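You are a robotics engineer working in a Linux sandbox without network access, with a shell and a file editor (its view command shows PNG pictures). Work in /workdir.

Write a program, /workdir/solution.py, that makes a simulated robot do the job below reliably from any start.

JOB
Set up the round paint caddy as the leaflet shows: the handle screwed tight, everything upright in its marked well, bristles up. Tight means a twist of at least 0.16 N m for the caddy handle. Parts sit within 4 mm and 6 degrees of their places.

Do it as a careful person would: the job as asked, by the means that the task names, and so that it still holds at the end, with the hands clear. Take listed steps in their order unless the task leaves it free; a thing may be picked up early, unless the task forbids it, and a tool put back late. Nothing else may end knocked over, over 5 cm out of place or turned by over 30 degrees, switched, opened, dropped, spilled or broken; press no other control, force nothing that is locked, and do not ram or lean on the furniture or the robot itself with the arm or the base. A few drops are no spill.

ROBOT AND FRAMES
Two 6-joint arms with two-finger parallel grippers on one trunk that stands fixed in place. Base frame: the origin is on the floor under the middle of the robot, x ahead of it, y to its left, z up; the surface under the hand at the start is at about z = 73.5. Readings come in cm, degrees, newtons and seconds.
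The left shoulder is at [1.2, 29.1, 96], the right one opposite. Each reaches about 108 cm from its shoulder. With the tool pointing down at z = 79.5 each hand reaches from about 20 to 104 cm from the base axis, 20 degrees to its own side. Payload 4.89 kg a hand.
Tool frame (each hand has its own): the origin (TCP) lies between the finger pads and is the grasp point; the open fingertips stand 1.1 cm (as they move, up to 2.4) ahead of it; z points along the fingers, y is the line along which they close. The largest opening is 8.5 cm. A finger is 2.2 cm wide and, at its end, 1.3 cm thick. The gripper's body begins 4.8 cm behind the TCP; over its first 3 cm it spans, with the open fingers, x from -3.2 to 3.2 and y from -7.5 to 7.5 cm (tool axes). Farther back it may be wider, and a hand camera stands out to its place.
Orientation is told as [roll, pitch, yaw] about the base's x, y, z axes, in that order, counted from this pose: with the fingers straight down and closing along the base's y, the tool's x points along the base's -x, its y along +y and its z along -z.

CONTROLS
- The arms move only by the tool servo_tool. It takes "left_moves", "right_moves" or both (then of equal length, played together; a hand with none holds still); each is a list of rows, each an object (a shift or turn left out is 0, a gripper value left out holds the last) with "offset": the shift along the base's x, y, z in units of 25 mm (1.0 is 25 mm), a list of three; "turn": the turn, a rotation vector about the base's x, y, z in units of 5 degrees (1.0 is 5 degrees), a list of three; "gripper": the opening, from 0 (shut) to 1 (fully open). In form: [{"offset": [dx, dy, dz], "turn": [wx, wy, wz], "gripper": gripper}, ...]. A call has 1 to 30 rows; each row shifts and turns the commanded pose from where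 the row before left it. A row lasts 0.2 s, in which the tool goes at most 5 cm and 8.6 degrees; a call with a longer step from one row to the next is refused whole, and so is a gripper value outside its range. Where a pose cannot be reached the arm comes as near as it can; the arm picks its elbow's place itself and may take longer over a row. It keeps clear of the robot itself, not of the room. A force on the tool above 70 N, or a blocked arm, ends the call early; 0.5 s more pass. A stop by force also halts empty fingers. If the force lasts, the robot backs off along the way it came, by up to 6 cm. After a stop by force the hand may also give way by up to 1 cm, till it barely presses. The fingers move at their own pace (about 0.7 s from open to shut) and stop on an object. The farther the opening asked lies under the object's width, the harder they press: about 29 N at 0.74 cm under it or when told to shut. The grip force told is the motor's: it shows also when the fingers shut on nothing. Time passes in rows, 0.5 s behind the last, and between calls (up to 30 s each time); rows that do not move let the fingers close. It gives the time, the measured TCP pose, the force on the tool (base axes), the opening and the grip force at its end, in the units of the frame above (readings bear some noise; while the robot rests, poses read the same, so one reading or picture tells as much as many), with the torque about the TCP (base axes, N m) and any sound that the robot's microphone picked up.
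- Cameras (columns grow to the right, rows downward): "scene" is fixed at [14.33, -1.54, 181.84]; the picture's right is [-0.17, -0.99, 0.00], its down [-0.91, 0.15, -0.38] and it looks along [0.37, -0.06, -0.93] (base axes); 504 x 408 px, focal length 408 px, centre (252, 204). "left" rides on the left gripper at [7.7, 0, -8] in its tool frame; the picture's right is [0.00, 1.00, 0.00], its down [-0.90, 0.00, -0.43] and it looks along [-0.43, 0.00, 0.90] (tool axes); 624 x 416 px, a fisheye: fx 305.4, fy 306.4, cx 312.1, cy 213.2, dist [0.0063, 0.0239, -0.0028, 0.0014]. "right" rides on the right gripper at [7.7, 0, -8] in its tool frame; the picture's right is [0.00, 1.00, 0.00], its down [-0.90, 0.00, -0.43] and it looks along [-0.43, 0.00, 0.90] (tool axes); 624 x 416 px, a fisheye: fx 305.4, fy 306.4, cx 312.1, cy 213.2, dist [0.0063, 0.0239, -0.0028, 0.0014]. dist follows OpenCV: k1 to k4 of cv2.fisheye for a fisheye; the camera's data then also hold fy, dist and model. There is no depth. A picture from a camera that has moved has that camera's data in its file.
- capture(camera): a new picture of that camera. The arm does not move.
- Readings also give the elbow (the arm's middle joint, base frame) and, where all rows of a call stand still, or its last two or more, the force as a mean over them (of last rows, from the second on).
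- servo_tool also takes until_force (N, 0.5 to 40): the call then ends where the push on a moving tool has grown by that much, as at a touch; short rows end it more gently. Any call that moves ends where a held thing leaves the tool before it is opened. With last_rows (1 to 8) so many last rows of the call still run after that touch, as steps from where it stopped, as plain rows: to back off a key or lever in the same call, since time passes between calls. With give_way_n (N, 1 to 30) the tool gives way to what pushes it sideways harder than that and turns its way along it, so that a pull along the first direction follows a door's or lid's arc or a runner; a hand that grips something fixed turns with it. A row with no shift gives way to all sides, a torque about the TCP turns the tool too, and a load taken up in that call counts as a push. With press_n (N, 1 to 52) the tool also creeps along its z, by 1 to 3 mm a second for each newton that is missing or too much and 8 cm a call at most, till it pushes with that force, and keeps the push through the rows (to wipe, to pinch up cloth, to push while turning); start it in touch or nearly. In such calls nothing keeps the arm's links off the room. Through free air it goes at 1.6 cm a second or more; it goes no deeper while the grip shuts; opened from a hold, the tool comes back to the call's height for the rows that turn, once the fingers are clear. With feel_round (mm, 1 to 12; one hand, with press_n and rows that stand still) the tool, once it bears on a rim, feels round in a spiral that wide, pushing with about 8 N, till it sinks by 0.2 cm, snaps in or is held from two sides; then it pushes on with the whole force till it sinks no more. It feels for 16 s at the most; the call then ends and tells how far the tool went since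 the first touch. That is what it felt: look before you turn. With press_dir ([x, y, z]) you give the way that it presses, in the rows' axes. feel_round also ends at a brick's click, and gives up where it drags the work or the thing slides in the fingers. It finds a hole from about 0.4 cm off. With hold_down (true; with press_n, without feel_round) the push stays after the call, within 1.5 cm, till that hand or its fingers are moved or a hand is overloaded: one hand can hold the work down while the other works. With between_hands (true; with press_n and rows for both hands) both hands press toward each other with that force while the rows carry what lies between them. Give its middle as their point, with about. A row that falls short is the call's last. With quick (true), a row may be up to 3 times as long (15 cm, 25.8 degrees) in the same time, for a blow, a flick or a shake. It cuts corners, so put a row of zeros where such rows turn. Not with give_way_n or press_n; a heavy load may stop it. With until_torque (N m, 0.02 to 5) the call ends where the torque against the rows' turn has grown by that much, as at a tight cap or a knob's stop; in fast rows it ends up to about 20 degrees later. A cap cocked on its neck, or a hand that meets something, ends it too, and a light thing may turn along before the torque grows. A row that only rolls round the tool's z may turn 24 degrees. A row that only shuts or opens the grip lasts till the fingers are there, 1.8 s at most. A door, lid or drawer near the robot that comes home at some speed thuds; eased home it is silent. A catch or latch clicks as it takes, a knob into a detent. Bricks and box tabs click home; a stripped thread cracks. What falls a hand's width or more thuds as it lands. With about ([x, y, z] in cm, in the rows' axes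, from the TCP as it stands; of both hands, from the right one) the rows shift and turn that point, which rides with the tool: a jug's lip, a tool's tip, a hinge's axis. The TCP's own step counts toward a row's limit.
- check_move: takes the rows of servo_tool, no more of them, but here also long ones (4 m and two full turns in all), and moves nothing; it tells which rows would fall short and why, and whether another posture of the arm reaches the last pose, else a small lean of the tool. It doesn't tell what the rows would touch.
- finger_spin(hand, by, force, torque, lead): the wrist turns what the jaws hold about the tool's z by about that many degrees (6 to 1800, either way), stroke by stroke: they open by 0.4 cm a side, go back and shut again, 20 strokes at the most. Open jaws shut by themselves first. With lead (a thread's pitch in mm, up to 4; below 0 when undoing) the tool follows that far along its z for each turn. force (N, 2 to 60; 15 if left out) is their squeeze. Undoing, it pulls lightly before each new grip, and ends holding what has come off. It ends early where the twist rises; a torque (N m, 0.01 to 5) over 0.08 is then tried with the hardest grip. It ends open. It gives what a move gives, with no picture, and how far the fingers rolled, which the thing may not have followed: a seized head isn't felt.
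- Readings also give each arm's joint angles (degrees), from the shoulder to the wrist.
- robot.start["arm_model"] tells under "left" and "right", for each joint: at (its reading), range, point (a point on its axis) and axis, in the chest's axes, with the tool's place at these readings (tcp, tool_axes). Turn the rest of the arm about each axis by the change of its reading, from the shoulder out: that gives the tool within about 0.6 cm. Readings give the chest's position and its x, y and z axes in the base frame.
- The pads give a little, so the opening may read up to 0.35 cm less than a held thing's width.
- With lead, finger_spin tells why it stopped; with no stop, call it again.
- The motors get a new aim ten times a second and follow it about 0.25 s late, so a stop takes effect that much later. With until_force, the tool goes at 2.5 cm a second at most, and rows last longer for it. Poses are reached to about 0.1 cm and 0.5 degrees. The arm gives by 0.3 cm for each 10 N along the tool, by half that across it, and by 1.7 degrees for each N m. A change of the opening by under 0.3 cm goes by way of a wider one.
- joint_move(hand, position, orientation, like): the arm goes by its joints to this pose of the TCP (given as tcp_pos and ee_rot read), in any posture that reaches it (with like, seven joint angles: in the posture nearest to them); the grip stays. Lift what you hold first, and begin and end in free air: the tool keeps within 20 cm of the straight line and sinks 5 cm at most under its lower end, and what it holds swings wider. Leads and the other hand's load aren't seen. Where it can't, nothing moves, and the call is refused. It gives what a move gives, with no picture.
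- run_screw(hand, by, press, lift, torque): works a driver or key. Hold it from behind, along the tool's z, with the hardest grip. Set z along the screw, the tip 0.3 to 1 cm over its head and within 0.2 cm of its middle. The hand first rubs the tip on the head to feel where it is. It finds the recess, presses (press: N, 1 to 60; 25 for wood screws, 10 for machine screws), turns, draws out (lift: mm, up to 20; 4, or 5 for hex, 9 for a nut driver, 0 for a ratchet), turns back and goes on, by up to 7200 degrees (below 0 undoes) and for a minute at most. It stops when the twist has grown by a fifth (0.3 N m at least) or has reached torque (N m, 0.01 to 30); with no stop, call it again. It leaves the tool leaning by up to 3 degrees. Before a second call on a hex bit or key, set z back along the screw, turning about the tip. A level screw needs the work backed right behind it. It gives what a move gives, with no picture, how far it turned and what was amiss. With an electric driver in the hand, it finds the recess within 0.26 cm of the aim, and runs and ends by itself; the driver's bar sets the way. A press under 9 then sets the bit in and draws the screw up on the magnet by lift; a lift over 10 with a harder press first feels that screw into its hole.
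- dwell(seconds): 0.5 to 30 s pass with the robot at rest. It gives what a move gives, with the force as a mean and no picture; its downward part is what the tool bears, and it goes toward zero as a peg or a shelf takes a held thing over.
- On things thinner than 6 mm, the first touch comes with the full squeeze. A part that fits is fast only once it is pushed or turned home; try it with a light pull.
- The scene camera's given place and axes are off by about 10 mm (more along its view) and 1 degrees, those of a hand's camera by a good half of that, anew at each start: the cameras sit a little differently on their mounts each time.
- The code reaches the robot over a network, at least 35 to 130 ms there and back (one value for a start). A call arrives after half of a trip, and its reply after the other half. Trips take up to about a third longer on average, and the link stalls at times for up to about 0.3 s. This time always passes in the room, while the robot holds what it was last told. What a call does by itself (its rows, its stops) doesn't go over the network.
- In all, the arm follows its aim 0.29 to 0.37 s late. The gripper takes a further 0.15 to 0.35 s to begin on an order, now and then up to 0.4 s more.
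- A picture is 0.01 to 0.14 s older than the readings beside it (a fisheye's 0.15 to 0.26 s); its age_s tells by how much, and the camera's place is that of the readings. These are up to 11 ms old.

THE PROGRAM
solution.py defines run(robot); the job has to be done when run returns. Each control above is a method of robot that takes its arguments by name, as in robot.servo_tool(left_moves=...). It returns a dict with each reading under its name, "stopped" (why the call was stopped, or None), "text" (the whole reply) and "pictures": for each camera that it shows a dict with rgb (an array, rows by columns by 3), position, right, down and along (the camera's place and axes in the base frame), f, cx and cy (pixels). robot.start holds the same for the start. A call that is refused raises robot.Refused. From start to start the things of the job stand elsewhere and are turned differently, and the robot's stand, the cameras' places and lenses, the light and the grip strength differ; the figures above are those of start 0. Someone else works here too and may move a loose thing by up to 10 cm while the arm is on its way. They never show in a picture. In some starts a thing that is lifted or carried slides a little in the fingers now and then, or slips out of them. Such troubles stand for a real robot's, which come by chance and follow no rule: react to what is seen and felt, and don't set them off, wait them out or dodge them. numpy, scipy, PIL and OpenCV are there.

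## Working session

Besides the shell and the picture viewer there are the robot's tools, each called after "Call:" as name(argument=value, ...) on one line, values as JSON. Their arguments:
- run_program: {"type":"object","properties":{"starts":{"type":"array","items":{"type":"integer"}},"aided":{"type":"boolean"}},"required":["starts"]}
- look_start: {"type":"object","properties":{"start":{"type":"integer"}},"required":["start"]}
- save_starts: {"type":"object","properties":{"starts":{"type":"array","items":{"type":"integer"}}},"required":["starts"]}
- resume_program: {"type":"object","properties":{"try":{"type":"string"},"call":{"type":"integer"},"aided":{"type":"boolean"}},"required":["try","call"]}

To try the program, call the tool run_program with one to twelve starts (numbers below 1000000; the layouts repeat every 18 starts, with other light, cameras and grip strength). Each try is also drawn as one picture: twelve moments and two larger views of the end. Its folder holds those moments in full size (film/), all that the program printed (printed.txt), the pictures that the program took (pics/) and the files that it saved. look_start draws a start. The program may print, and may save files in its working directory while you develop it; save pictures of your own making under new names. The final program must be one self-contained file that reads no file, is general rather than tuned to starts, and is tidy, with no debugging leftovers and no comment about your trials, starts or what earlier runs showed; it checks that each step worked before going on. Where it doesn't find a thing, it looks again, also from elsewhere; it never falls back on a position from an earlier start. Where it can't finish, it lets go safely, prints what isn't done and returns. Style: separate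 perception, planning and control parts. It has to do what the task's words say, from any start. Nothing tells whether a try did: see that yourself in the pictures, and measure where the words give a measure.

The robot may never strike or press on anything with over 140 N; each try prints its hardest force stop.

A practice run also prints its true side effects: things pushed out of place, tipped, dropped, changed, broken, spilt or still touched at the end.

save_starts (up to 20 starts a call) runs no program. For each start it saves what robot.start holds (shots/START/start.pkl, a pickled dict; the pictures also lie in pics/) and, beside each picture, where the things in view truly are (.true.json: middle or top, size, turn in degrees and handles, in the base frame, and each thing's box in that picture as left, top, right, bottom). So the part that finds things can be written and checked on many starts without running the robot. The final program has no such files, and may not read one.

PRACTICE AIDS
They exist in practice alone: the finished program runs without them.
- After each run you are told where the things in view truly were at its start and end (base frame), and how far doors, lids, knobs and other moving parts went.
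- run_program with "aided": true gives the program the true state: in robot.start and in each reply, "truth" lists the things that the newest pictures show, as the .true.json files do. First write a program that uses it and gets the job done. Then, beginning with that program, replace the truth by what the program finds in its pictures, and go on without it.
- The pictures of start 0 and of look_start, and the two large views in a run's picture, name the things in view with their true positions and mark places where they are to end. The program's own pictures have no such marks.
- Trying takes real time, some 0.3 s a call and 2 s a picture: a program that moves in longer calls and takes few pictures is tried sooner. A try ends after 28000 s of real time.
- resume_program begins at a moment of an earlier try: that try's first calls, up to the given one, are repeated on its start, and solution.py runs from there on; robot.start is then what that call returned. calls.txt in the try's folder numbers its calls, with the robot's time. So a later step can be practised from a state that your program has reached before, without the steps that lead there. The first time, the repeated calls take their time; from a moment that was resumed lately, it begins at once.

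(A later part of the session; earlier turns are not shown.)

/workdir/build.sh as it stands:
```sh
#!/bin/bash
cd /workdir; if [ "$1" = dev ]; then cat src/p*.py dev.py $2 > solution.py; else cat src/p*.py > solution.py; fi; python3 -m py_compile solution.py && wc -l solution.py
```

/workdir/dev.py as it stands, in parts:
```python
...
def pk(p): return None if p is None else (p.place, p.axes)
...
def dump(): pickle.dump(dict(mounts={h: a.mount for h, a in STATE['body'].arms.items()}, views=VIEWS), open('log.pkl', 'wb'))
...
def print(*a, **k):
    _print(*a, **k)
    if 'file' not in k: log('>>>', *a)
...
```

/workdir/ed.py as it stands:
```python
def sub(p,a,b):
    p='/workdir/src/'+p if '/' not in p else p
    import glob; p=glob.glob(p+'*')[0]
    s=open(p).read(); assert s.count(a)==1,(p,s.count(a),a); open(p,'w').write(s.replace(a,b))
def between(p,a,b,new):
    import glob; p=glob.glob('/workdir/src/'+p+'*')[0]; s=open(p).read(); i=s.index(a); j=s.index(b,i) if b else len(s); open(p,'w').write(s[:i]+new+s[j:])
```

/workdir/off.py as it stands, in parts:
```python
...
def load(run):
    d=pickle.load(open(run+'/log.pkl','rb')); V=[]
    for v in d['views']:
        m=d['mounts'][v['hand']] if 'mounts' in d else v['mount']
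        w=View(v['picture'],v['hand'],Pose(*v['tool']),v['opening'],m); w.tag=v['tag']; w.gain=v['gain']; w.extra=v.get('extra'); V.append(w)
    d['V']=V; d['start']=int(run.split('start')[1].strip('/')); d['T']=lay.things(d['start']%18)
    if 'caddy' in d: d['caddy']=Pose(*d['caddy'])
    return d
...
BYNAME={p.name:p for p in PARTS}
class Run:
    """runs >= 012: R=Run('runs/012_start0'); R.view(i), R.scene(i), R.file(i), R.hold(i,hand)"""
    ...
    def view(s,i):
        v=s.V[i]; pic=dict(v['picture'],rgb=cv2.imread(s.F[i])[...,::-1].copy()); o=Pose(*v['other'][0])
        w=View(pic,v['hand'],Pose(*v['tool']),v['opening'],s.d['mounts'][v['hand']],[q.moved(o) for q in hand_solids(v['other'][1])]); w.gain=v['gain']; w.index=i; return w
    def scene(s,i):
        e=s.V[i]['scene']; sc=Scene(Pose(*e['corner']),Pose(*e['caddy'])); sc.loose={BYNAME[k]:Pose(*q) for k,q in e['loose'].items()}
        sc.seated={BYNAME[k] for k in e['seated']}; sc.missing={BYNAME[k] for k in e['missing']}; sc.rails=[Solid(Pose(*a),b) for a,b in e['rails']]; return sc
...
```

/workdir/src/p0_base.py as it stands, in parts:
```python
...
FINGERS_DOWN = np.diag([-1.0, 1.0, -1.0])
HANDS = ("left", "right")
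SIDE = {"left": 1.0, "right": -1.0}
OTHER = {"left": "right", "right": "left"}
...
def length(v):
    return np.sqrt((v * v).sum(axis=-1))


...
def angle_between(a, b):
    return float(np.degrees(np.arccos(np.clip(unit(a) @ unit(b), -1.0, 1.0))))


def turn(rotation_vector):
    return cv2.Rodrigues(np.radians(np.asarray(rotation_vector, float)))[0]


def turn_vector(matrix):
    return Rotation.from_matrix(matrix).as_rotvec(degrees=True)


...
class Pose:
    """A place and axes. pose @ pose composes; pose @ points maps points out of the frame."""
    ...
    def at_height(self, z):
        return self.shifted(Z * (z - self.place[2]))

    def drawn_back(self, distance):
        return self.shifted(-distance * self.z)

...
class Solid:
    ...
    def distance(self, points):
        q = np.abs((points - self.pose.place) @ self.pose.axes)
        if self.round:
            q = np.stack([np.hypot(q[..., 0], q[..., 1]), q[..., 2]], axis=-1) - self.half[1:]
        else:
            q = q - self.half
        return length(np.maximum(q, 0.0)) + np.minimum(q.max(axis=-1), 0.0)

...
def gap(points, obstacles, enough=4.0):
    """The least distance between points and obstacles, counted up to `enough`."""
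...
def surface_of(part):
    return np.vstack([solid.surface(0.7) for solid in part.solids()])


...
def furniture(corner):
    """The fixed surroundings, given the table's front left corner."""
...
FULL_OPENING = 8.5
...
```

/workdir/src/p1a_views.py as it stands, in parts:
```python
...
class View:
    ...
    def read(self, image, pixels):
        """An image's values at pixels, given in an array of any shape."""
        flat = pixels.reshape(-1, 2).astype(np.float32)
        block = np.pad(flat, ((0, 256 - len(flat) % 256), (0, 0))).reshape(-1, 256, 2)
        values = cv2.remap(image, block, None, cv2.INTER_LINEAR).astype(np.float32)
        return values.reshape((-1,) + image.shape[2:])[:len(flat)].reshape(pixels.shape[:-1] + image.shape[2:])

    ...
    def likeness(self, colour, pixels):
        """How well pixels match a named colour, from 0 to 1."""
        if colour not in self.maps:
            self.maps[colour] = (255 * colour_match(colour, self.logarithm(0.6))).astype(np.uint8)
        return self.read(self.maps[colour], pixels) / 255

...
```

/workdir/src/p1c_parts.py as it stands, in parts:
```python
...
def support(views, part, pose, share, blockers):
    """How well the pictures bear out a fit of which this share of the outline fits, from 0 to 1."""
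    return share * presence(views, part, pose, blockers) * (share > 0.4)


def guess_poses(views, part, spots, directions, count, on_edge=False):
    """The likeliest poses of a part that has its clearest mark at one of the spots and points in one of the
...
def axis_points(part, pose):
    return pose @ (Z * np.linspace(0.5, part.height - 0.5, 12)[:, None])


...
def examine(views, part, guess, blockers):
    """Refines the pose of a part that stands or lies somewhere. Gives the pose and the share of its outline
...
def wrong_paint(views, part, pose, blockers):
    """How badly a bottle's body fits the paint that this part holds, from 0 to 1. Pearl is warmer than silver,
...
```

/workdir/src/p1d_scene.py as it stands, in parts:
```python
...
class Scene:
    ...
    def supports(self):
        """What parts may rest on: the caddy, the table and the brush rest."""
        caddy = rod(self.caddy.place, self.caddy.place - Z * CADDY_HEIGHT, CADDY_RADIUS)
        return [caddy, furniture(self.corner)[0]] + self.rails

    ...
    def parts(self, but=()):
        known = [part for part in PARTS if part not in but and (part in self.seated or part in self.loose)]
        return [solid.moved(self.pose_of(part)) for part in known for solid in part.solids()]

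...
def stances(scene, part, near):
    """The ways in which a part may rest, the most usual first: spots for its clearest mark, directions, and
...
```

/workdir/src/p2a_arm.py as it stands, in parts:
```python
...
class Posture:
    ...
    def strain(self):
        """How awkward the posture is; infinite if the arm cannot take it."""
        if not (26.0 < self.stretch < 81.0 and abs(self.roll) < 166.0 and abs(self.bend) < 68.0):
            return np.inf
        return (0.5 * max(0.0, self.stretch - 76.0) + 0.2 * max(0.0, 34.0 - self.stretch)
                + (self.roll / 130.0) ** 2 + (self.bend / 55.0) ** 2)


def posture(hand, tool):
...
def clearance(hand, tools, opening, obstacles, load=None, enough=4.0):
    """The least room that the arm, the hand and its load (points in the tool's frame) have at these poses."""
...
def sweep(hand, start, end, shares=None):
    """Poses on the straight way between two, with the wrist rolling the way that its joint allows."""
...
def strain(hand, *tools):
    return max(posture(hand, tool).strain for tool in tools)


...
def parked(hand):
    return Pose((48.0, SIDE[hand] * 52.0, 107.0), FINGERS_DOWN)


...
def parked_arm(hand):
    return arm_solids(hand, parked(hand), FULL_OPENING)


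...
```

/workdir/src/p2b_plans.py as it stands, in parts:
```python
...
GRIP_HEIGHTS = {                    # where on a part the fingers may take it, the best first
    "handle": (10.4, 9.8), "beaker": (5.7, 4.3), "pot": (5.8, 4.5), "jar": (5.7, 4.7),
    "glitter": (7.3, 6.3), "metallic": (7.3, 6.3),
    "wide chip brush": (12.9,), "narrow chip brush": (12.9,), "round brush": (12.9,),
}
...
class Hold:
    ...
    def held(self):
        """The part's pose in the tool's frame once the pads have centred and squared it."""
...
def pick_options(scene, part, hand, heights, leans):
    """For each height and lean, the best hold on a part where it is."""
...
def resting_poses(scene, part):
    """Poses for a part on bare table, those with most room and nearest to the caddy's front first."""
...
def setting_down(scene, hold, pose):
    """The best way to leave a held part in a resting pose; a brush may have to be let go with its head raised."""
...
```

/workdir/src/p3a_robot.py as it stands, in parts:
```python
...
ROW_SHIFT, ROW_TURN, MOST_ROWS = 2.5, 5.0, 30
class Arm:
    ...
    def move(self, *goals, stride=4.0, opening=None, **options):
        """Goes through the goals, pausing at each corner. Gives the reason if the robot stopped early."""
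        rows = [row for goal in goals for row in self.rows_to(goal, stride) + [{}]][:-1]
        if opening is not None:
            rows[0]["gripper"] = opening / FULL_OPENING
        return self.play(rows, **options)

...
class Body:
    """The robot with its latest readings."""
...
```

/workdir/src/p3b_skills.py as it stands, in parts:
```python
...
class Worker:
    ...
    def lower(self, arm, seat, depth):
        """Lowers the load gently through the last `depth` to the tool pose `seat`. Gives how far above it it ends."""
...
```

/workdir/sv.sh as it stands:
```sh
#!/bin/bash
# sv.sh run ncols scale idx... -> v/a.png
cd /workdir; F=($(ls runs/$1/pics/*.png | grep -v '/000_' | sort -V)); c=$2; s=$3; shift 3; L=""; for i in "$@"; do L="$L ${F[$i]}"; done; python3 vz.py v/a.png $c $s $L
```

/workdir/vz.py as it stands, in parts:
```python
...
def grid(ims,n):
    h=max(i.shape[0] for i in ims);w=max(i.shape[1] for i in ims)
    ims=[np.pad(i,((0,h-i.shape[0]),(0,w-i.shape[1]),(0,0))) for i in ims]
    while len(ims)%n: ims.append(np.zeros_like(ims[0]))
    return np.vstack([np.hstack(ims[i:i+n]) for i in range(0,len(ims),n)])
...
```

View /workdir/v/a.png

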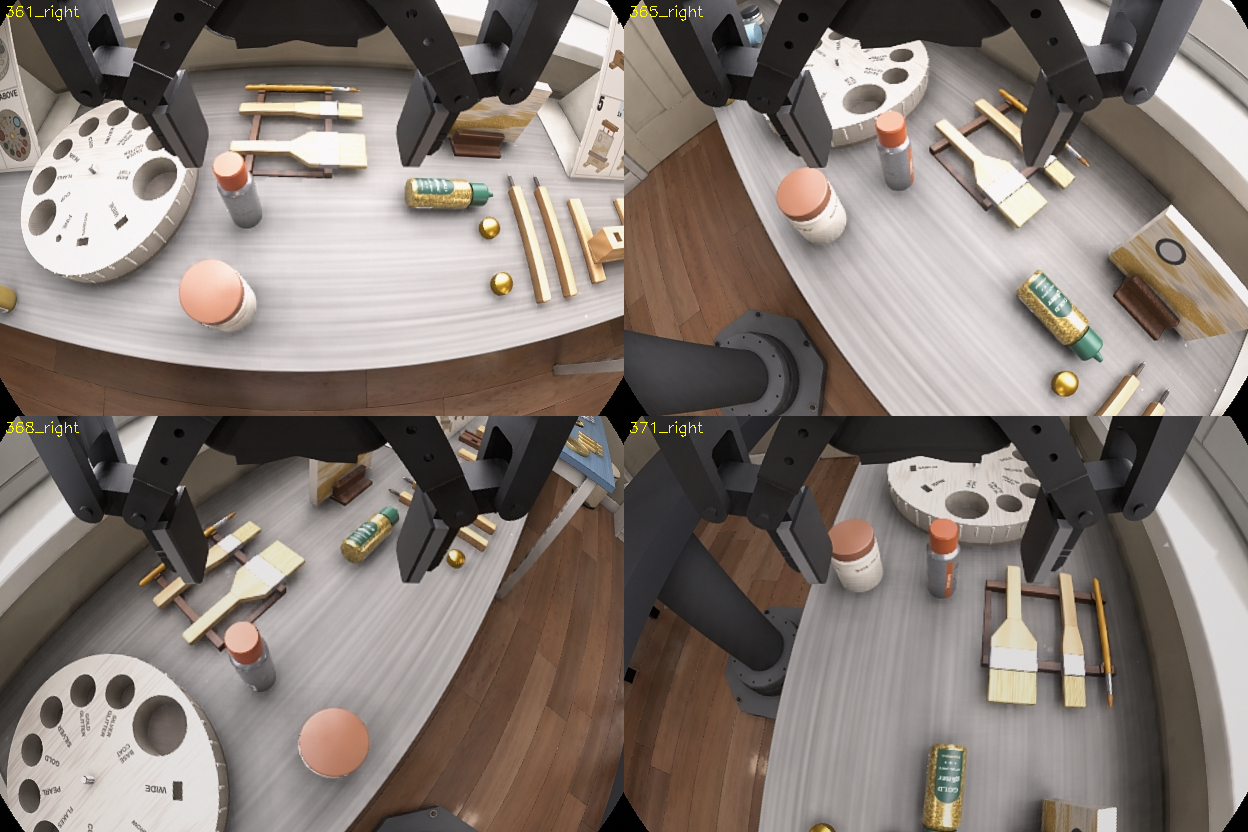

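```bash
cd /workdir; export OMP_NUM_THREADS=1 OPENBLAS_NUM_THREADS=1; cat > /tmp/a.py <<'E'
exec(open('/workdir/off.py').read())
R=Run('runs/018_start12'); V=[R.view(i) for i in (95,96,97,98)]; sc=R.scene(95); part=BYNAME['gold glitter']
print(sc.corner.place)
blockers=sc.blockers(); standing=sc.parts(sc.missing); filled=furniture(sc.corner)+standing
for rank,(spots,directions,on_edge) in enumerate(stances(sc,part,np.array([64,-30,76.]))):
    for solid in filled: spots=spots[solid.distance(spots)>0.2]
    for g in guess_poses(V,part,spots,directions,4,on_edge):
        pose,share=examine(V,part,g,blockers)
        print(rank,g@(Z*5.8),g.z,pose@(Z*5.8),pose.z,'%.2f'%share,'lk %.2f'%likeness(V,part,pose.place[None],pose.z[None],blockers,on_edge)[0],'sup %.2f'%support(V,part,pose,share,blockers),'gap %.2f %.2f'%(gap(axis_points(part,pose),filled),gap(pose@surface_of(part),sc.supports())), 'paint %.2f'%wrong_paint(V,part,pose,blockers))
E
python3 /tmp/a.py
```

```text
[45.52 70.89 73.5 ]
0 [ 62.62 -31.21  79.3 ] [0. 0. 1.] [ 62.67 -30.66  79.3 ] [0. 0. 1.] 0.31 lk 0.36 sup 0.00 gap 0.50 0.00 paint 0.00
0 [ 65.32 -32.11  79.3 ] [0. 0. 1.] [ 64.38 -30.77  79.3 ] [0. 0. 1.] 0.32 lk 0.22 sup 0.00 gap 0.50 0.00 paint 0.33
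0 [ 62.17 -36.61  79.3 ] [0. 0. 1.] [ 63.42 -35.71  79.3 ] [0. 0. 1.] 0.27 lk 0.22 sup 0.00 gap 0.50 0.00 paint 0.00
0 [ 62.62 -33.91  79.3 ] [0. 0. 1.] [ 63.38 -33.79  79.3 ] [0. 0. 1.] 0.34 lk 0.15 sup 0.00 gap 0.50 0.00 paint 0.00
1 [ 62.88 -34.5   75.18] [ 0.34 -0.94  0.  ] [ 63.59 -34.8   75.18] [ 0.18 -0.98  0.  ] 0.42 lk 0.87 sup 0.39 gap -0.32 0.01 paint 0.17
1 [ 65.51 -40.51  75.18] [-0.34  0.94  0.  ] [ 64.89 -39.53  75.18] [-0.44  0.9   0.  ] 0.36 lk 0.17 sup 0.00 gap -0.32 0.01 paint 1.00
1 [ 63.86 -34.36  75.18] [ 0.17 -0.98  0.  ] [ 63.81 -34.71  75.18] [ 0.11 -0.99  0.  ] 0.44 lk 0.85 sup 0.41 gap -0.32 0.01 paint 0.13
1 [ 62.81 -29.66  75.18] [ 0.64 -0.77  0.  ] [ 62.58 -30.22  75.18] [ 0.57 -0.82  0.  ] 0.26 lk 0.48 sup 0.00 gap 1.68 0.01 paint 0.55
2 [ 62.21 -34.82  78.38] [ 0.41 -0.7  -0.59] [ 62.35 -35.2   78.38] [ 0.38 -0.71 -0.59] 0.41 lk 0.78 sup 0.41 gap -0.23 1.16 paint 0.19
2 [ 62.26 -34.42  77.8 ] [ 0.39 -0.82 -0.41] [ 62.49 -34.49  77.8 ] [ 0.3  -0.86 -0.41] 0.35 lk 0.83 sup 0.00 gap 0.15 1.27 paint 0.15
2 [ 65.24 -38.26  73.62] [-0.4  -0.19  0.9 ] [ 64.96 -37.8   73.62] [-0.42 -0.14  0.9 ] 0.45 lk 0.72 sup 0.37 gap -1.96 -1.99 paint 0.02
2 [ 65.55 -39.69  73.62] [-0.35  0.26  0.9 ] [ 64.65 -38.77  73.62] [-0.34  0.28  0.9 ] 0.48 lk 0.10 sup 0.41 gap -1.96 -1.99 paint 0.50
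```

```bash
cd /workdir; cat > exp5.py <<'E'

def _run(robot):
    body = Body(robot); rng = np.random.default_rng(1); out = []
    for arm in body.arms.values():
        arm.move(arm.aim.at_height(max(arm.aim.place[2], 107.0)), parked(arm.hand), opening=FULL_OPENING)
    while len(out) < 700:
        hand = HANDS[len(out) % 2]; arm = body.arms[hand]
        place = np.array([rng.uniform(40, 85), rng.uniform(-30, 50) * SIDE[hand], rng.uniform(76, 105)])
        axes = turn(Z * rng.uniform(-180, 180)) @ turn(Y * rng.choice([rng.uniform(0, 95), rng.uniform(60, 95)])) @ FINGERS_DOWN @ turn(Z * rng.uniform(-180, 180))
        goal = Pose(place, axes); way = sweep(hand, arm.aim, goal, np.linspace(0, 1, 13)[1:])
        if strain(hand, *way) == np.inf: continue
        rows = [{"offset": ((b.place - a.place) / ROW_SHIFT).tolist(), "turn": (turn_vector(b.axes @ a.axes.T) / ROW_TURN).tolist()} for a, b in zip([arm.aim] + way, way)]
        try: r = robot.check_move(**{hand + '_moves': rows}); text = r['text']
        except robot.Refused as e: text = 'REFUSED ' + str(e)
        out.append((hand, [pk(w) for w in way], text))
    pickle.dump(out, open('probe.pkl', 'wb'))
E
./build.sh dev exp5.py
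```

```text
2281 solution.py
```

Call:
run_program(starts=[0], aided=true)

```text
start 0: the program ran to its end; ended at 62 s after 702 calls; force stops 0; side effects: none; picture: runs/019_start0/film.png
truly, at the start (base frame, cm): round paint caddy middle [58.5, -6.0, 76.3], turned -90.0 degrees; sealed base coat jar middle [43.1, -26.6, 77.2], turned 142.0 degrees; sealed silver glitter bottle middle [52.8, 27.6, 79.3], turned -42.0 degrees; sealed gold glitter bottle middle [50.8, -46.4, 79.3], turned 131.0 degrees; sealed silver metallic bottle middle [50.5, -24.3, 78.6], turned -87.0 degrees; sealed gold metallic bottle middle [53.1, 11.4, 78.6], turned 113.0 degrees; sealed pearl metallic bottle middle [51.5, 18.2, 78.6], turned 6.0 degrees; sealed flake pot middle [49.0, 40.1, 76.8], turned -11.0 degrees; blue mixing beaker middle [44.5, 18.8, 76.3], turned -174.0 degrees; fine detail brush middle [72.1, -29.3, 75.1], turned 10.0 degrees; narrow chip brush middle [67.7, -30.1, 75.1], turned 10.0 degrees; wide chip brush middle [61.0, -31.3, 75.1], turned 10.0 degrees; caddy handle middle [61.5, -44.3, 79.1], turned -122.0 degrees; little moon picture middle [69.5, -56.5, 79.8], turned -90.0 degrees; brass knob middle [55.0, -54.5, 74.4], turned 90.0 degrees; brass knob middle [48.0, -54.5, 74.4], turned 90.0 degrees
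truly, at the end (base frame, cm): round paint caddy middle [58.5, -6.0, 76.3], turned -90.0 degrees; sealed base coat jar middle [43.1, -26.6, 77.2], turned 142.0 degrees; sealed silver glitter bottle middle [52.8, 27.6, 79.3], turned -42.0 degrees; sealed gold glitter bottle middle [50.8, -46.4, 79.3], turned 131.0 degrees; sealed silver metallic bottle middle [50.5, -24.3, 78.6], turned -87.0 degrees; sealed gold metallic bottle middle [53.1, 11.4, 78.6], turned 113.0 degrees; sealed pearl metallic bottle middle [51.5, 18.2, 78.6], turned 6.0 degrees; sealed flake pot middle [49.0, 40.1, 76.8], turned -11.0 degrees; blue mixing beaker middle [44.5, 18.8, 76.3], turned -174.0 degrees; fine detail brush middle [72.1, -29.3, 75.1], turned 10.0 degrees; narrow chip brush middle [67.7, -30.1, 75.1], turned 10.0 degrees; wide chip brush middle [61.0, -31.3, 75.1], turned 10.0 degrees; caddy handle middle [61.5, -44.3, 79.1], turned -122.0 degrees; brass knob middle [48.0, -54.5, 74.4], turned 90.0 degrees; brass knob middle [55.0, -54.5, 74.4], turned 90.0 degrees; easel mast middle [54.0, -60.5, 74.2], turned -90.0 degrees
```

```bash
cd /workdir; cat > /tmp/a.py <<'E'
exec(open('/workdir/off.py').read())
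import collections,re
P=pickle.load(open('runs/019_start0/probe.pkl','rb'))
c=collections.Counter(re.sub(r'[-\d.]+','#',t)[:230] for _,_,t in P)
for k,v in c.most_common(12): print(v,repr(k))
print(next(t for _,_,t in P if 'short' in t and 'no row' not in t.lower())[:900])
E
python3 /tmp/a.py
```

```text
697 'every row is in reach'
2 "left hand would fall short: row # (row #: the arm would meet the robot's body; short by # cm and # degrees; no clear posture reaches the last pose from here; it does with the tool turned by [#, #, #] degrees about the base axes)"
1 'right hand would fall short: row # (row #: the arm would meet the other arm; short by # cm and # degrees; no clear posture reaches the last pose from here; it does with the tool turned by [#, #, #] degrees about the base axes)'
left hand would fall short: row 12 (row 12: the arm would meet the robot's body; short by 5.3 cm and 5.0 degrees; no clear posture reaches the last pose from here; it does with the tool turned by [-2.0, 13.0, -6.0] degrees about the base axes)
```

```bash
cd /workdir; cat > /tmp/a.py <<'E'
exec(open('/workdir/off.py').read())
P=pickle.load(open('runs/019_start0/probe.pkl','rb'))
rows=[]
def feat(h,t):
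    ch=np.array(posture(h,t).chain); sp=(ch[2:-1]+np.linspace(0,1,8)[:,None,None]*np.diff(ch[2:],axis=0)).reshape(-1,3)
    k=np.argmin(np.hypot(sp[:,0],sp[:,1])); return np.hypot(*sp[k,:2]),sp[k],ch[3:]
for h,way,t in P:
    d,p,ch=feat(h,Pose(*way[-1])); rows.append((d,h,p,ch.round(0).tolist(),t[:100]))
rows.sort(key=lambda r:r[0])
for r in rows[:16]: print('%.1f'%r[0],*r[1:])
print([r for r in rows if 'other arm' in r[-1]])
t=Pose((51.74,-15.85,77.77),Rotation.from_euler('xyz',[32.7,-89.9,-47.8],degrees=True).as_matrix()@FINGERS_DOWN)
for b in (0,3,7): print(feat('left',t.drawn_back(b)))
E
python3 /tmp/a.py
```

```text
19.6 left [ 17.71  -8.46 100.  ] [[30.0, -2.0, 100.0], [18.0, -8.0, 100.0], [21.0, -15.0, 107.0]] every row is in reach
21.9 left [ 21.38   4.77 106.64] [[31.0, 14.0, 107.0], [21.0, 5.0, 107.0], [25.0, 1.0, 115.0]] every row is in reach
22.4 left [ 20.84   8.11 116.91] [[29.0, -10.0, 83.0], [17.0, -16.0, 83.0], [19.0, -21.0, 91.0]] left hand would fall short: row 12 (row 12: the arm would meet the robot's body; short by 5.3 cm and
23.3 left [ 21.83   8.19 116.31] [[31.0, -11.0, 83.0], [18.0, -16.0, 83.0], [20.0, -19.0, 92.0]] left hand would fall short: row 12 (row 12: the arm would meet the robot's body; short by 5.2 cm and
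23.4 right [ 21.84  -8.42 119.44] [[33.0, 15.0, 98.0], [21.0, 21.0, 98.0], [22.0, 23.0, 108.0]] right hand would fall short: row 12 (row 12: the arm would meet the other arm; short by 1.3 cm and 2
24.2 right [ 21.25 -11.66 101.84] [[30.0, -22.0, 102.0], [21.0, -12.0, 102.0], [24.0, -9.0, 111.0]] every row is in reach
25.3 right [ 22.74 -11.14 119.95] [[35.0, 11.0, 90.0], [23.0, 17.0, 90.0], [27.0, 26.0, 87.0]] every row is in reach
25.6 right [ 25.13  -4.67 106.4 ] [[34.0, -14.0, 106.0], [25.0, -5.0, 106.0], [31.0, 1.0, 113.0]] every row is in reach
26.4 left [ 26.24  -2.83 102.32] [[36.0, 6.0, 102.0], [26.0, -3.0, 102.0], [31.0, -9.0, 109.0]] every row is in reach
26.7 right [26.14  5.29 90.91] [[37.0, -3.0, 91.0], [26.0, 5.0, 91.0], [27.0, 7.0, 101.0]] every row is in reach
26.9 right [26.91  1.23 95.35] [[37.0, -8.0, 95.0], [27.0, 1.0, 95.0], [28.0, 3.0, 105.0]] every row is in reach
27.0 right [26.77 -3.15 99.77] [[36.0, -13.0, 100.0], [27.0, -3.0, 100.0], [31.0, 1.0, 108.0]] every row is in reach
27.1 right [ 26.13   7.03 104.54] [[37.0, -1.0, 105.0], [26.0, 7.0, 105.0], [30.0, 12.0, 112.0]] every row is in reach
27.3 left [ 24.91 -11.19  99.69] [[36.0, -4.0, 100.0], [25.0, -11.0, 100.0], [27.0, -15.0, 109.0]] every row is in reach
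27.4 right [ 24.26 -12.76 114.13] [[32.0, -24.0, 114.0], [24.0, -13.0, 114.0], [31.0, -8.0, 119.0]] every row is in reach
27.9 right [ 27.86   1.49 104.99] [[38.0, -8.0, 105.0], [28.0, 1.0, 105.0], [31.0, 5.0, 114.0]] every row is in reach
[(np.float64(23.410019605417055), 'right', array([ 21.84,  -8.42, 119.44]), [[33.0, 15.0, 98.0], [21.0, 21.0, 98.0], [22.0, 23.0, 108.0]], 'right hand would fall short: row 12 (row 12: the arm would meet the other arm; short by 1.3 cm and 2')]
(np.float64(29.922859547451598), array([28.36, -9.53, 67.81]), array([[39.03, -1.42, 67.81],
       [28.36, -9.53, 67.81],
       [28.38, -9.55, 77.81]]))
(np.float64(26.928930907712534), array([25.47, -8.75, 67.81]), array([[36.41, -1.01, 67.81],
       [25.47, -8.75, 67.81],
       [25.48, -8.76, 77.81]]))
(np.float64(22.939476903973826), array([21.61, -7.71, 67.82]), array([[32.93, -0.54, 67.82],
       [21.61, -7.71, 67.82],
       [21.62, -7.72, 77.82]]))
```

View /workdir/runs/018_start10/film.png

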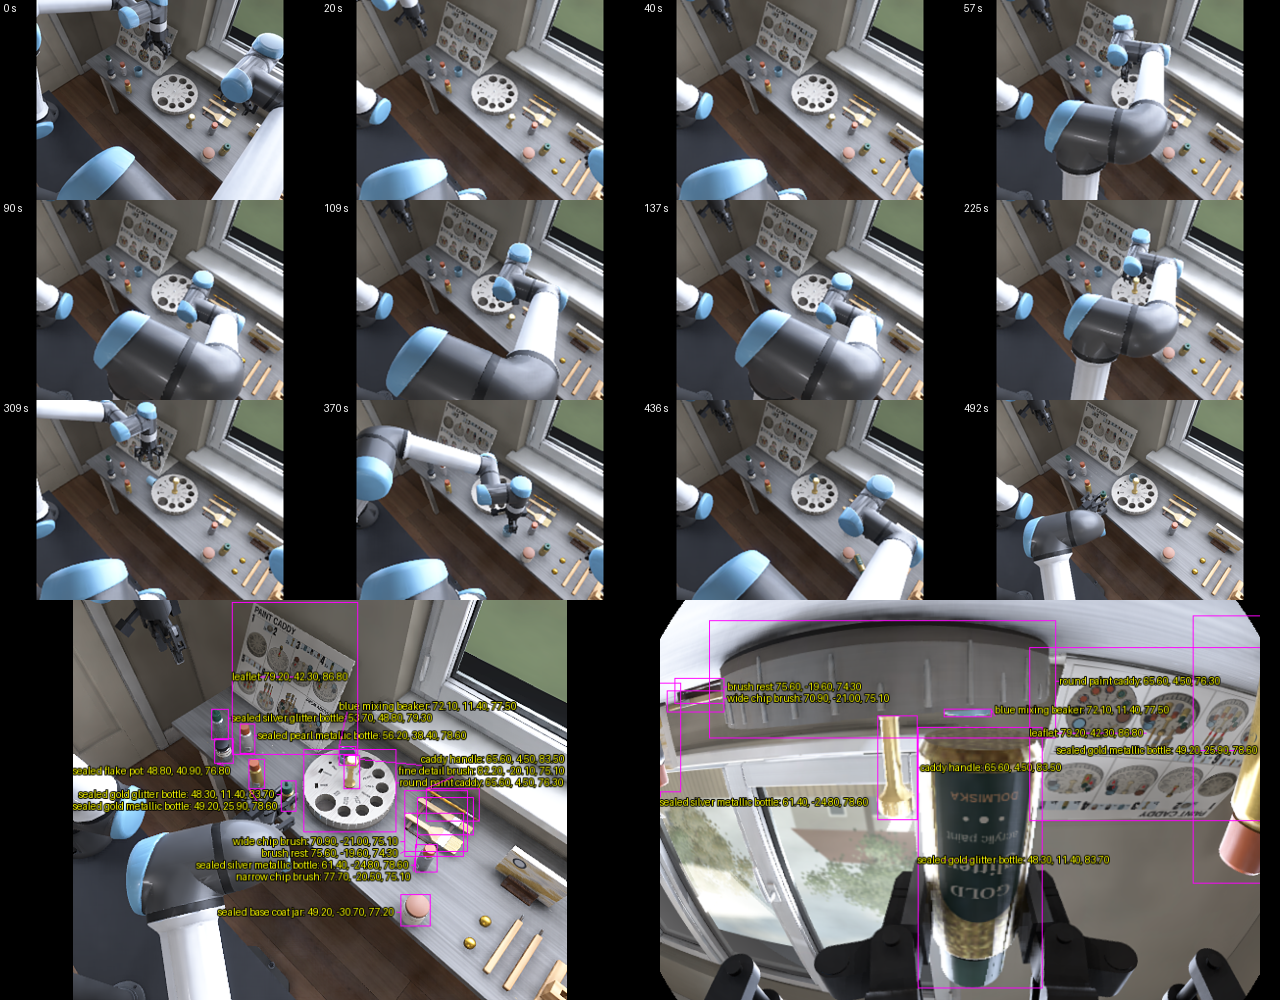

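```bash
cd /workdir; python3 - <<'E'
from ed import *
sub('./exp5.py',"        if strain(hand, *way) == np.inf: continue\n","        if strain(hand, *way) == np.inf: continue\n")
s=open('exp5.py').read()
s=s.replace("        goal = Pose(place, axes); way","        goal = Pose(place, axes)\n        if np.array(posture(hand, goal).chain[3:])[:, 0].min() > 29 or strain(hand, goal) == np.inf: continue\n        way").replace("rng.uniform(40, 85)","rng.uniform(38, 60)").replace("rng.uniform(76, 105)","rng.uniform(76, 100)")
open('exp5.py','w').write(s)
E
./build.sh dev exp5.py
```

```text
2283 solution.py
```

Call:
run_program(starts=[0], aided=true)

```text
start 0: the program ran to its end; ended at 66 s after 702 calls; force stops 0; side effects: none; picture: runs/020_start0/film.png
truly, at the start (base frame, cm): round paint caddy middle [58.5, -6.0, 76.3], turned -90.0 degrees; sealed base coat jar middle [43.1, -26.6, 77.2], turned 142.0 degrees; sealed silver glitter bottle middle [52.8, 27.6, 79.3], turned -42.0 degrees; sealed gold glitter bottle middle [50.8, -46.4, 79.3], turned 131.0 degrees; sealed silver metallic bottle middle [50.5, -24.3, 78.6], turned -87.0 degrees; sealed gold metallic bottle middle [53.1, 11.4, 78.6], turned 113.0 degrees; sealed pearl metallic bottle middle [51.5, 18.2, 78.6], turned 6.0 degrees; sealed flake pot middle [49.0, 40.1, 76.8], turned -11.0 degrees; blue mixing beaker middle [44.5, 18.8, 76.3], turned -174.0 degrees; fine detail brush middle [72.1, -29.3, 75.1], turned 10.0 degrees; narrow chip brush middle [67.7, -30.1, 75.1], turned 10.0 degrees; wide chip brush middle [61.0, -31.3, 75.1], turned 10.0 degrees; caddy handle middle [61.5, -44.3, 79.1], turned -122.0 degrees; little moon picture middle [69.5, -56.5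, 79.8], turned -90.0 degrees; brass knob middle [55.0, -54.5, 74.4], turned 90.0 degrees; brass knob middle [48.0, -54.5, 74.4], turned 90.0 degrees
truly, at the end (base frame, cm): round paint caddy middle [58.5, -6.0, 76.3], turned -90.0 degrees; sealed base coat jar middle [43.1, -26.6, 77.2], turned 142.0 degrees; sealed silver glitter bottle middle [52.8, 27.6, 79.3], turned -42.0 degrees; sealed gold glitter bottle middle [50.8, -46.4, 79.3], turned 131.0 degrees; sealed silver metallic bottle middle [50.5, -24.3, 78.6], turned -87.0 degrees; sealed gold metallic bottle middle [53.1, 11.4, 78.6], turned 113.0 degrees; sealed pearl metallic bottle middle [51.5, 18.2, 78.6], turned 6.0 degrees; sealed flake pot middle [49.0, 40.1, 76.8], turned -11.0 degrees; blue mixing beaker middle [44.5, 18.8, 76.3], turned -174.0 degrees; fine detail brush middle [72.1, -29.3, 75.1], turned 10.0 degrees; narrow chip brush middle [67.7, -30.1, 75.1], turned 10.0 degrees; wide chip brush middle [61.0, -31.3, 75.1], turned 10.0 degrees; caddy handle middle [61.5, -44.3, 79.1], turned -122.0 degrees; brass knob middle [48.0, -54.5, 74.4], turned 90.0 degrees; brass knob middle [55.0, -54.5, 74.4], turned 90.0 degrees; easel mast middle [54.0, -60.5, 74.2], turned -90.0 degrees
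```

```bash
cd /workdir; cat > /tmp/a.py <<'E'
exec(open('/workdir/off.py').read())
import re,collections
P=pickle.load(open('runs/020_start0/probe.pkl','rb'))
print(collections.Counter(tuple(sorted(set(re.findall(r'row \d+: ([a-z \']+)',t)))) for _,_,t in P))
import matplotlib; matplotlib.use('Agg'); import matplotlib.pyplot as plt
fig,ax=plt.subplots(1,2,figsize=(12,6))
for h,way,t in P:
    bad=[int(k) for k in re.findall(r'row (\d+): the arm would meet the robot',t)]
    if 'short' in t and not bad: continue
    k=min(bad)-1 if bad else 11
    ch=np.array(posture(h,Pose(*way[k])).chain[3:]); p=ch[np.argmin(np.hypot(ch[:,0],ch[:,1]))]
    ax[0].plot(p[1]*SIDE[h],p[0],'r.' if bad else 'g.'); ax[1].plot(np.hypot(*p[:2]),p[2],'r.' if bad else 'g.')
for a in ax: a.grid()
plt.savefig('v/a.png',dpi=80)
E
python3 /tmp/a.py
```

```text
Counter({(): 631, ('the arm would meet the other arm',): 52, ("the arm would meet the robot's body",): 17})Traceback (most recent call last):
  File "/tmp/a.py", line 5, in <module>
    import matplotlib; matplotlib.use('Agg'); import matplotlib.pyplot as plt
    ^^^^^^^^^^^^^^^^^
ModuleNotFoundError: No module named 'matplotlib'
```

```bash
cd /workdir; cat > /tmp/a.py <<'E'
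exec(open('/workdir/off.py').read())
import re,collections
P=pickle.load(open('runs/020_start0/probe.pkl','rb'))
im=np.full((500,1500,3),255,np.uint8)
for h,way,t in P:
    m=re.findall(r'row (\d+): the arm would meet the (\w+)',t)
    k=min(int(a) for a,b in m)-1 if m else 11; col=(0,160,0) if not m else (0,0,255) if m[0][1]=='robot' else (255,0,0)
    ch=np.array(posture(h,Pose(*way[k])).chain[3:]); p=ch[np.argmin(np.hypot(ch[:,0],ch[:,1]))]
    cv2.circle(im,(int(500-p[1]*SIDE[h]*8),int(450-p[0]*12)),3,col,-1); cv2.circle(im,(int(1000+np.hypot(*p[:2])*10),int(480-(p[2]-60)*8)),3,col,-1)
    if m and m[0][1]=='robot': print(h,ch.round(0).tolist(),re.findall(r'short by [\d.]+',t)[:1])
for x in range(0,36,5): cv2.line(im,(0,450-x*12),(950,450-x*12),(200,200,200)); cv2.putText(im,'x%d'%x,(0,450-x*12),0,.5,0)
for y in range(-50,60,10): cv2.putText(im,'%d'%y,(500-y*8,480),0,.5,0)
for r in range(10,50,5): cv2.line(im,(1000+r*10,0),(1000+r*10,500),(200,200,200)); cv2.putText(im,'%d'%r,(1000+r*10,495),0,.5,0)
for z in range(60,120,10): cv2.putText(im,'z%d'%z,(1000,480-(z-60)*8),0,.5,0)
cv2.imwrite('v/a.png',im)
E
python3 /tmp/a.py
```

```text
left [[29.0, -3.0, 86.0], [17.0, -9.0, 86.0], [19.0, -13.0, 95.0]] ['short by 1.5']
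right [[34.0, 12.0, 72.0], [22.0, 18.0, 72.0], [23.0, 21.0, 82.0]] ['short by 1.6']
left [[31.0, 5.0, 85.0], [20.0, -2.0, 85.0], [24.0, -7.0, 93.0]] ['short by 1.0']
right [[31.0, -10.0, 84.0], [21.0, -2.0, 84.0], [25.0, 4.0, 91.0]] ['short by 1.0']
right [[31.0, 12.0, 83.0], [19.0, 17.0, 83.0], [20.0, 19.0, 93.0]] ['short by 4.6']
right [[32.0, 3.0, 80.0], [21.0, 10.0, 80.0], [24.0, 15.0, 87.0]] ['short by 5.7']
left [[27.0, -8.0, 85.0], [15.0, -13.0, 85.0], [18.0, -19.0, 93.0]] ['short by 2.4']
right [[32.0, 1.0, 84.0], [20.0, 8.0, 84.0], [23.0, 13.0, 92.0]] ['short by 1.9']
right [[33.0, 15.0, 81.0], [21.0, 21.0, 81.0], [21.0, 21.0, 91.0]] ['short by 6.2']
left [[34.0, -10.0, 78.0], [22.0, -16.0, 78.0], [23.0, -19.0, 88.0]] ['short by 6.3']
right [[33.0, 6.0, 84.0], [21.0, 13.0, 84.0], [23.0, 15.0, 93.0]] ['short by 0.4']
left [[33.0, -4.0, 84.0], [21.0, -10.0, 84.0], [22.0, -12.0, 93.0]] ['short by 0.6']
left [[32.0, 1.0, 81.0], [21.0, -7.0, 81.0], [23.0, -10.0, 90.0]] ['short by 4.6']
right [[30.0, -5.0, 85.0], [19.0, 3.0, 85.0], [22.0, 7.0, 94.0]] ['short by 1.5']
left [[31.0, -8.0, 82.0], [19.0, -14.0, 82.0], [20.0, -16.0, 91.0]] ['short by 5.8']
right [[33.0, 1.0, 80.0], [21.0, 8.0, 80.0], [23.0, 11.0, 89.0]] ['short by 5.1']
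left [[29.0, 4.0, 86.0], [18.0, -3.0, 86.0], [22.0, -10.0, 92.0]] ['short by 1.3']
```

View /workdir/v/a.png

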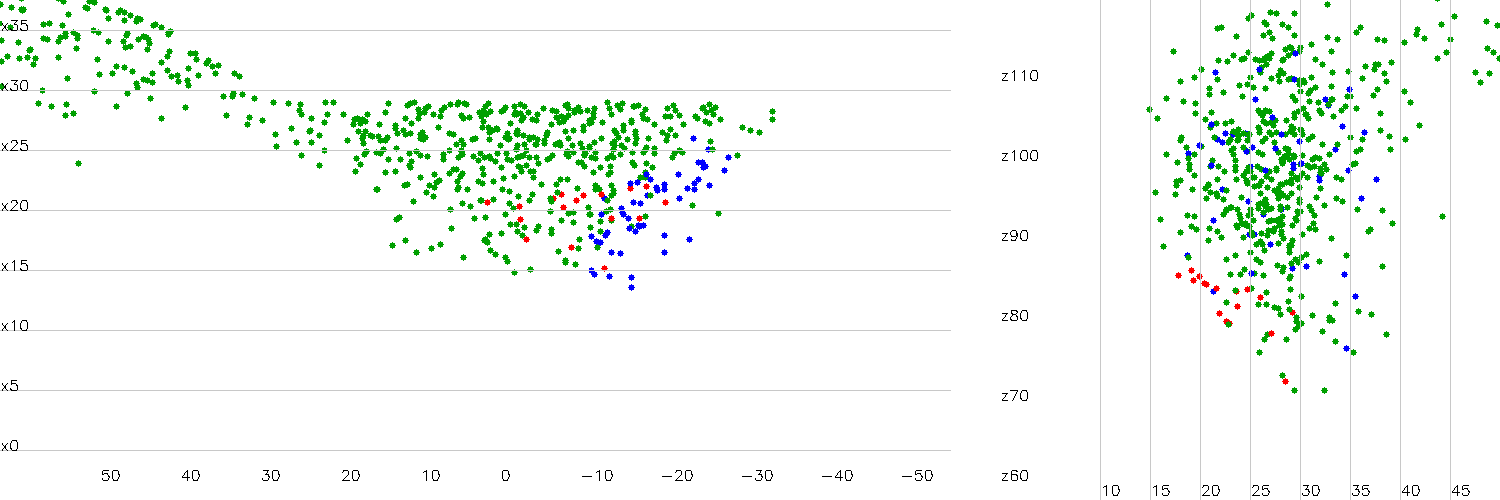

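```bash
cd /workdir; python3 - <<'E'
from ed import *
sub('p2a','''        if not (26.0 < self.stretch < 81.0 and abs(self.roll) < 166.0 and abs(self.bend) < 68.0):
            return np.inf
''','''        at_trunk = any(joint[0] < 25.0 and joint[2] < 91.0 for joint in self.chain[3:])
        if at_trunk or not (26.0 < self.stretch < 81.0 and abs(self.roll) < 166.0 and abs(self.bend) < 68.0):
            return np.inf
''')
E
cat > /tmp/a.py <<'E'
exec(open('/workdir/off.py').read())
import re,collections
P=pickle.load(open('runs/020_start0/probe.pkl','rb'))+pickle.load(open('runs/019_start0/probe.pkl','rb'))
c=collections.Counter(); L=[]
for h,way,t in P:
    m=re.findall(r'row (\d+): the arm would meet the (\w+)',t); T=[Pose(*w) for w in way]
    cl=clearance(h,T,8.5,parked_arm(OTHER[h]),enough=8); s=strain(h,*T)<np.inf
    c[(m[0][1] if m else 'ok',s,cl>1.8)]+=1
    if m and s: L.append(round(cl,1))
print(c,sorted(L))
E
python3 /tmp/a.py; cut -c1-230 runs/018_start11/log.txt | grep -v "^\[[0-9]*\]  \(recheck\|grip\)" | head -60; cut -c1-230 runs/018_start5/log.txt | grep "RESULT\|TRUE.*tilt [1-9][0-9]\|>>>" | head -30;  cut -c1-230 runs/018_start8/log.txt | grep "RESULT\|TRUE.*tilt [1-9][0-9]\|>>>" | head -30
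```

```text
Counter({('ok', True, True): 1276, ('ok', False, True): 42, ('other', True, False): 39, ('robot', False, True): 12, ('other', False, False): 11, ('ok', True, False): 9, ('robot', False, False): 7, ('other', True, True): 2, ('other', False, True): 1, ('ok', False, False): 1}) [-5.0, -4.2, -4.0, -3.9, -3.9, -3.9, -3.5, -3.4, -3.4, -3.1, -2.9, -2.5, -2.4, -1.7, -1.7, -1.3, -1.1, -1.0, -0.9, -0.9, -0.9, -0.8, -0.8, -0.7, -0.4, -0.4, -0.3, -0.1, -0.1, -0.1, 0.1, 0.1, 0.2, 0.3, 0.5, 0.7, 0.8, 1.6, 1.7, 2.4, 3.4]
[23]  caddy v0,1,2,3,4,5,6 [63.28  4.18] -178.41 share 1.00
[42]  caddy v0,1,2,3,4,5,6,7,8,9,10,11,12 [63.3   4.16] -178.43 share 0.99
[42]  find_missing v0,1,2,3,4,5,6,7,8,9,10,11,12 missing [] {}
[42] PLAN caddy handle right lean 0 cost 0.5  t 64.2 cpu 22 mem 314 17:13
[59] SCREW_IN
[61] DROP caddy handle row 1 r [ 49.26 -10.8   91.16] [-0.3  0.1 17.7] F[0.  0.4 0. ] o0.0
[61] >>> Trying again: the caddy handle slipped out of the fingers.
[73]  find_missing v15,16,17,18 missing [] {'caddy handle': ([46.8, -13.4, 79.1], np.float64(1.0))}
[73] PLAN caddy handle right lean 0 cost 0.5  t 128.4 cpu 24 mem 314 17:14
[85] SCREW_IN
[93]   stop servo_tool stopped in row 10 (right hand): the force on the tool changed by as mu [] r [63.36  4.13 89.57] [ 0.3 -0.1 31. ] F[ 0.3 -0.1  0.2] o3.55 
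[93]  lower left 1.29 err [0.11 0.08 1.29] r [63.36  4.13 89.57] [ 0.3 -0.1 31. ] F[ 0.3 -0.1  0.2] o3.55
[102]   stop servo_tool stopped in row 10 (right hand): the force on the tool changed by as mu [] r [63.28  4.06 89.59] [-0.2 -0.1 31. ] F[ 0.7  0.7 -0.3] o3.55 
[102]  lower left 1.31 err [ 0.07 -0.07  1.31] r [63.28  4.06 89.59] [-0.2 -0.1 31. ] F[ 0.7  0.7 -0.3] o3.55
[103] SHOW_LOAD
[109]   held v24,23 LOCATE foot [-0.08  0.   10.3 ] d [-0.    0.   -0.08] swing -0.7 share 0.59 mid [ 49.41 -15.7   93.57] [ 49.48 -15.7   93.65] TRUE [49.5, -15.6, 93.6] tilt 1 yaw -90.0
[118]   stop servo_tool stopped in row 10 (right hand): the force on the tool changed by as mu [] r [63.48  4.32 89.43] [-0.1  1.2 31.3] F[-0.5 -1.2 -1.7] o3.55 
[118]  lower left 1.23 err [-0.1   0.03  1.23] r [63.48  4.32 89.43] [-0.1  1.2 31.3] F[-0.5 -1.2 -1.7] o3.55
[127]   stop servo_tool stopped in row 7 (right hand): the force on the tool changed by as muc [] r [63.21  4.13 89.57] [-0.3  0.7 31.8] F[ 0.2 -0.2 -0.2] o3.55 
[127]  lower left 1.37 err [ 0.04 -0.03  1.37] r [63.21  4.13 89.57] [-0.3  0.7 31.8] F[ 0.2 -0.2 -0.2] o3.55
[136]   stop servo_tool stopped in row 16 (right hand): the force on the tool changed by as mu [] r [63.35  4.17 88.76] [-0.1  0.7 31.2] F[-2.3 -5.3  0.1] o3.55 
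[137]   stop servo_tool stopped in row 4 (right hand): the force on the tool changed by as muc [] r [63.35  4.16 88.76] [-0.1  0.7 31.2] F[-0.3 -4.8 -0.4] o3.55 
[137]  lower left 0.56 err [ 0.03 -0.19  0.56] r [63.35  4.16 88.76] [-0.1  0.7 31.2] F[-0.3 -4.8 -0.4] o3.55
[140]   stop finger_spin None [] r [63.32  4.14 88.47] [  -0.6    0.3 -118.5] F[0.  0.3 0.3] o5.37 {'fingers rolled': 1050.0}
[141]   stop finger_spin the twist at the wrist rose to the torque asked for [] r [63.28  4.1  88.41] [ 0.6  0.5 29.8] F[ 0.4 -0.1  0.5] o5.29 {'fingers rolled': 382.0}
[142] RESULT ok caddy handle
[142] PLAN mixing beaker right lean 0 cost 0.6  t 347.5 cpu 28 mem 314 17:18
[157] DROP mixing beaker row 2 r [51.29 21.38 86.19] [ 0.1 -0.1 42. ] F[0.2 0.  0.9] o0.0
[157] >>> Trying again: the mixing beaker slipped out of the fingers.
[170]  seat mixing beaker v31,32,33,34 None sh 0.22 pr 0.00 [56.53 -2.33 77.5 ] TRUE [45.7, 33.3, 76.0] tilt 89 yaw -147.0
[170]  find_missing v31,32,33,34 missing [] {'mixing beaker': ([45.7, 33.4, 76.1], np.float64(0.01))}
[170] >>> Trying again: no hand can take the mixing beaker where it is.
[182]  seat mixing beaker v35,36,37,38 None sh 0.39 pr 0.00 [56.53 -2.33 77.5 ] TRUE [45.7, 33.3, 76.0] tilt 89 yaw -147.0
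[182]  find_missing v35,36,37,38 missing [] {}
[182] >>> Trying again: no hand can take the mixing beaker where it is.
[194]  seat mixing beaker v39,40,41,42 None sh 0.43 pr 0.00 [56.53 -2.33 77.5 ] TRUE [45.7, 33.3, 76.0] tilt 89 yaw -147.0
[194]  find_missing v39,40,41,42 missing [] {}
[194] >>> Trying again: no hand can take the mixing beaker where it is.
[206]  seat mixing beaker v43,44,45,46 None sh 0.41 pr 0.00 [56.53 -2.33 77.5 ] TRUE [45.7, 33.3, 76.0] tilt 89 yaw -147.0
[206]  find_missing v43,44,45,46 missing [] {}
[206] >>> Trying again: no hand can take the mixing beaker where it is.
[218]  seat mixing beaker v47,48,49,50 None sh 0.36 pr 0.00 [56.53 -2.33 77.5 ] TRUE [45.7, 33.3, 76.0] tilt 89 yaw -147.0
[218]  find_missing v47,48,49,50 missing [] {}
[218] >>> Trying again: no hand can take the mixing beaker where it is.
[230]  seat mixing beaker v51,52,53,54 None sh 0.39 pr 0.00 [56.53 -2.33 77.5 ] TRUE [45.7, 33.3, 76.0] tilt 89 yaw -147.0
[230]  find_missing v51,52,53,54 missing [] {}
[230] >>> Trying again: no hand can take the mixing beaker where it is.
[242]  seat mixing beaker v55,56,57,58 None sh 0.41 pr 0.00 [56.53 -2.33 77.5 ] TRUE [45.7, 33.3, 76.0] tilt 89 yaw -147.0
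[242]  find_missing v55,56,57,58 missing [] {}
[242] >>> Trying again: no hand can take the mixing beaker where it is.
[254]  seat mixing beaker v59,60,61,62 None sh 0.36 pr 0.00 [56.53 -2.33 77.5 ] TRUE [45.7, 33.3, 76.0] tilt 89 yaw -147.0
[254]  find_missing v59,60,61,62 missing [] {}
[254] >>> Trying again: no hand can take the mixing beaker where it is.
[266]  seat mixing beaker v63,64,65,66 None sh 0.43 pr 0.00 [56.53 -2.33 77.5 ] TRUE [45.7, 33.3, 76.0] tilt 89 yaw -147.0
[266]  find_missing v63,64,65,66 missing [] {}
[266] >>> Trying again: no hand can take the mixing beaker where it is.
[278]  seat mixing beaker v67,68,69,70 None sh 0.45 pr 0.00 [56.53 -2.33 77.5 ] TRUE [45.7, 33.3, 76.0] tilt 89 yaw -147.0
[278]  find_missing v67,68,69,70 missing [] {}
[278] RESULT FAIL mixing beaker the mixing beaker cannot be put in its place TRUE [45.7, 33.3, 76.0] tilt 89 yaw -147.0
[278] >>> FAIL mixing beaker the mixing beaker cannot be put in its place
    try: install(w, p); log('RESULT ok', p.name)
    try: install(w, p); log('RESULT ok', p.name)
```

```bash
cd /workdir; export OMP_NUM_THREADS=1 OPENBLAS_NUM_THREADS=1; cat > /tmp/a.py <<'E'
exec(open('/workdir/off.py').read())
import time
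for run,i in (('018_start11',38),('018_start12',56)):
    R=Run('runs/'+run); sc=R.scene(i); part=BYNAME['mixing beaker']; sc.missing=set(); p=sc.loose[part]
    print(run,sc.corner.place,sc.caddy.place,p.place,p.z,{q.name:(sc.loose[q].place-p@(Z*2.8)).round(1).tolist() for q in sc.loose if length(sc.loose[q].place-p.place)<16})
    picks=[k for h in HANDS for k in pick_options(sc,part,h,GRIP_HEIGHTS['beaker']+(2.8,),range(0,121,15))]
    for k in picks: print(k.hand,'lean %.0f'%angle_between(k.held.z,-Z),'cost %.1f'%k.cost,k.held.place,[ (lambda s: s and round(s.cost,1))(setting_down(sc,k,q)) for q in resting_poses(sc,part)])
    print([q.place[:2].round().tolist() for q in resting_poses(sc,part)])
E
python3 /tmp/a.py; ./sv.sh 018_start12 2 1 53 54 55 56
```

```text
018_start11 [40.42 66.03 73.5 ] [63.34  4.15 77.9 ] [47.14 31.02 76.09] [-0.53  0.85  0.01] {'flake pot': [13.8, -9.9, -2.6], 'silver glitter': [-4.5, -5.1, -2.6], 'gold metallic': [1.2, 5.7, -2.6], 'mixing beaker': [1.5, -2.4, -0.0]}
[[47.0, 20.0], [47.0, -7.0], [47.0, -16.0], [50.0, 29.0]]
018_start12 [45.52 70.89 73.5 ] [66.15  9.27 77.9 ] [60.41 38.1  76.04] [-0.84  0.54  0.01] {'flake pot': [3.2, 3.6, -2.6], 'silver glitter': [-6.0, -1.2, -2.6], 'pearl metallic': [-2.3, 10.4, -2.6], 'mixing beaker': [2.4, -1.5, -0.0]}
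[[59.0, 31.0], [53.0, -23.0], [59.0, -17.0]]
```

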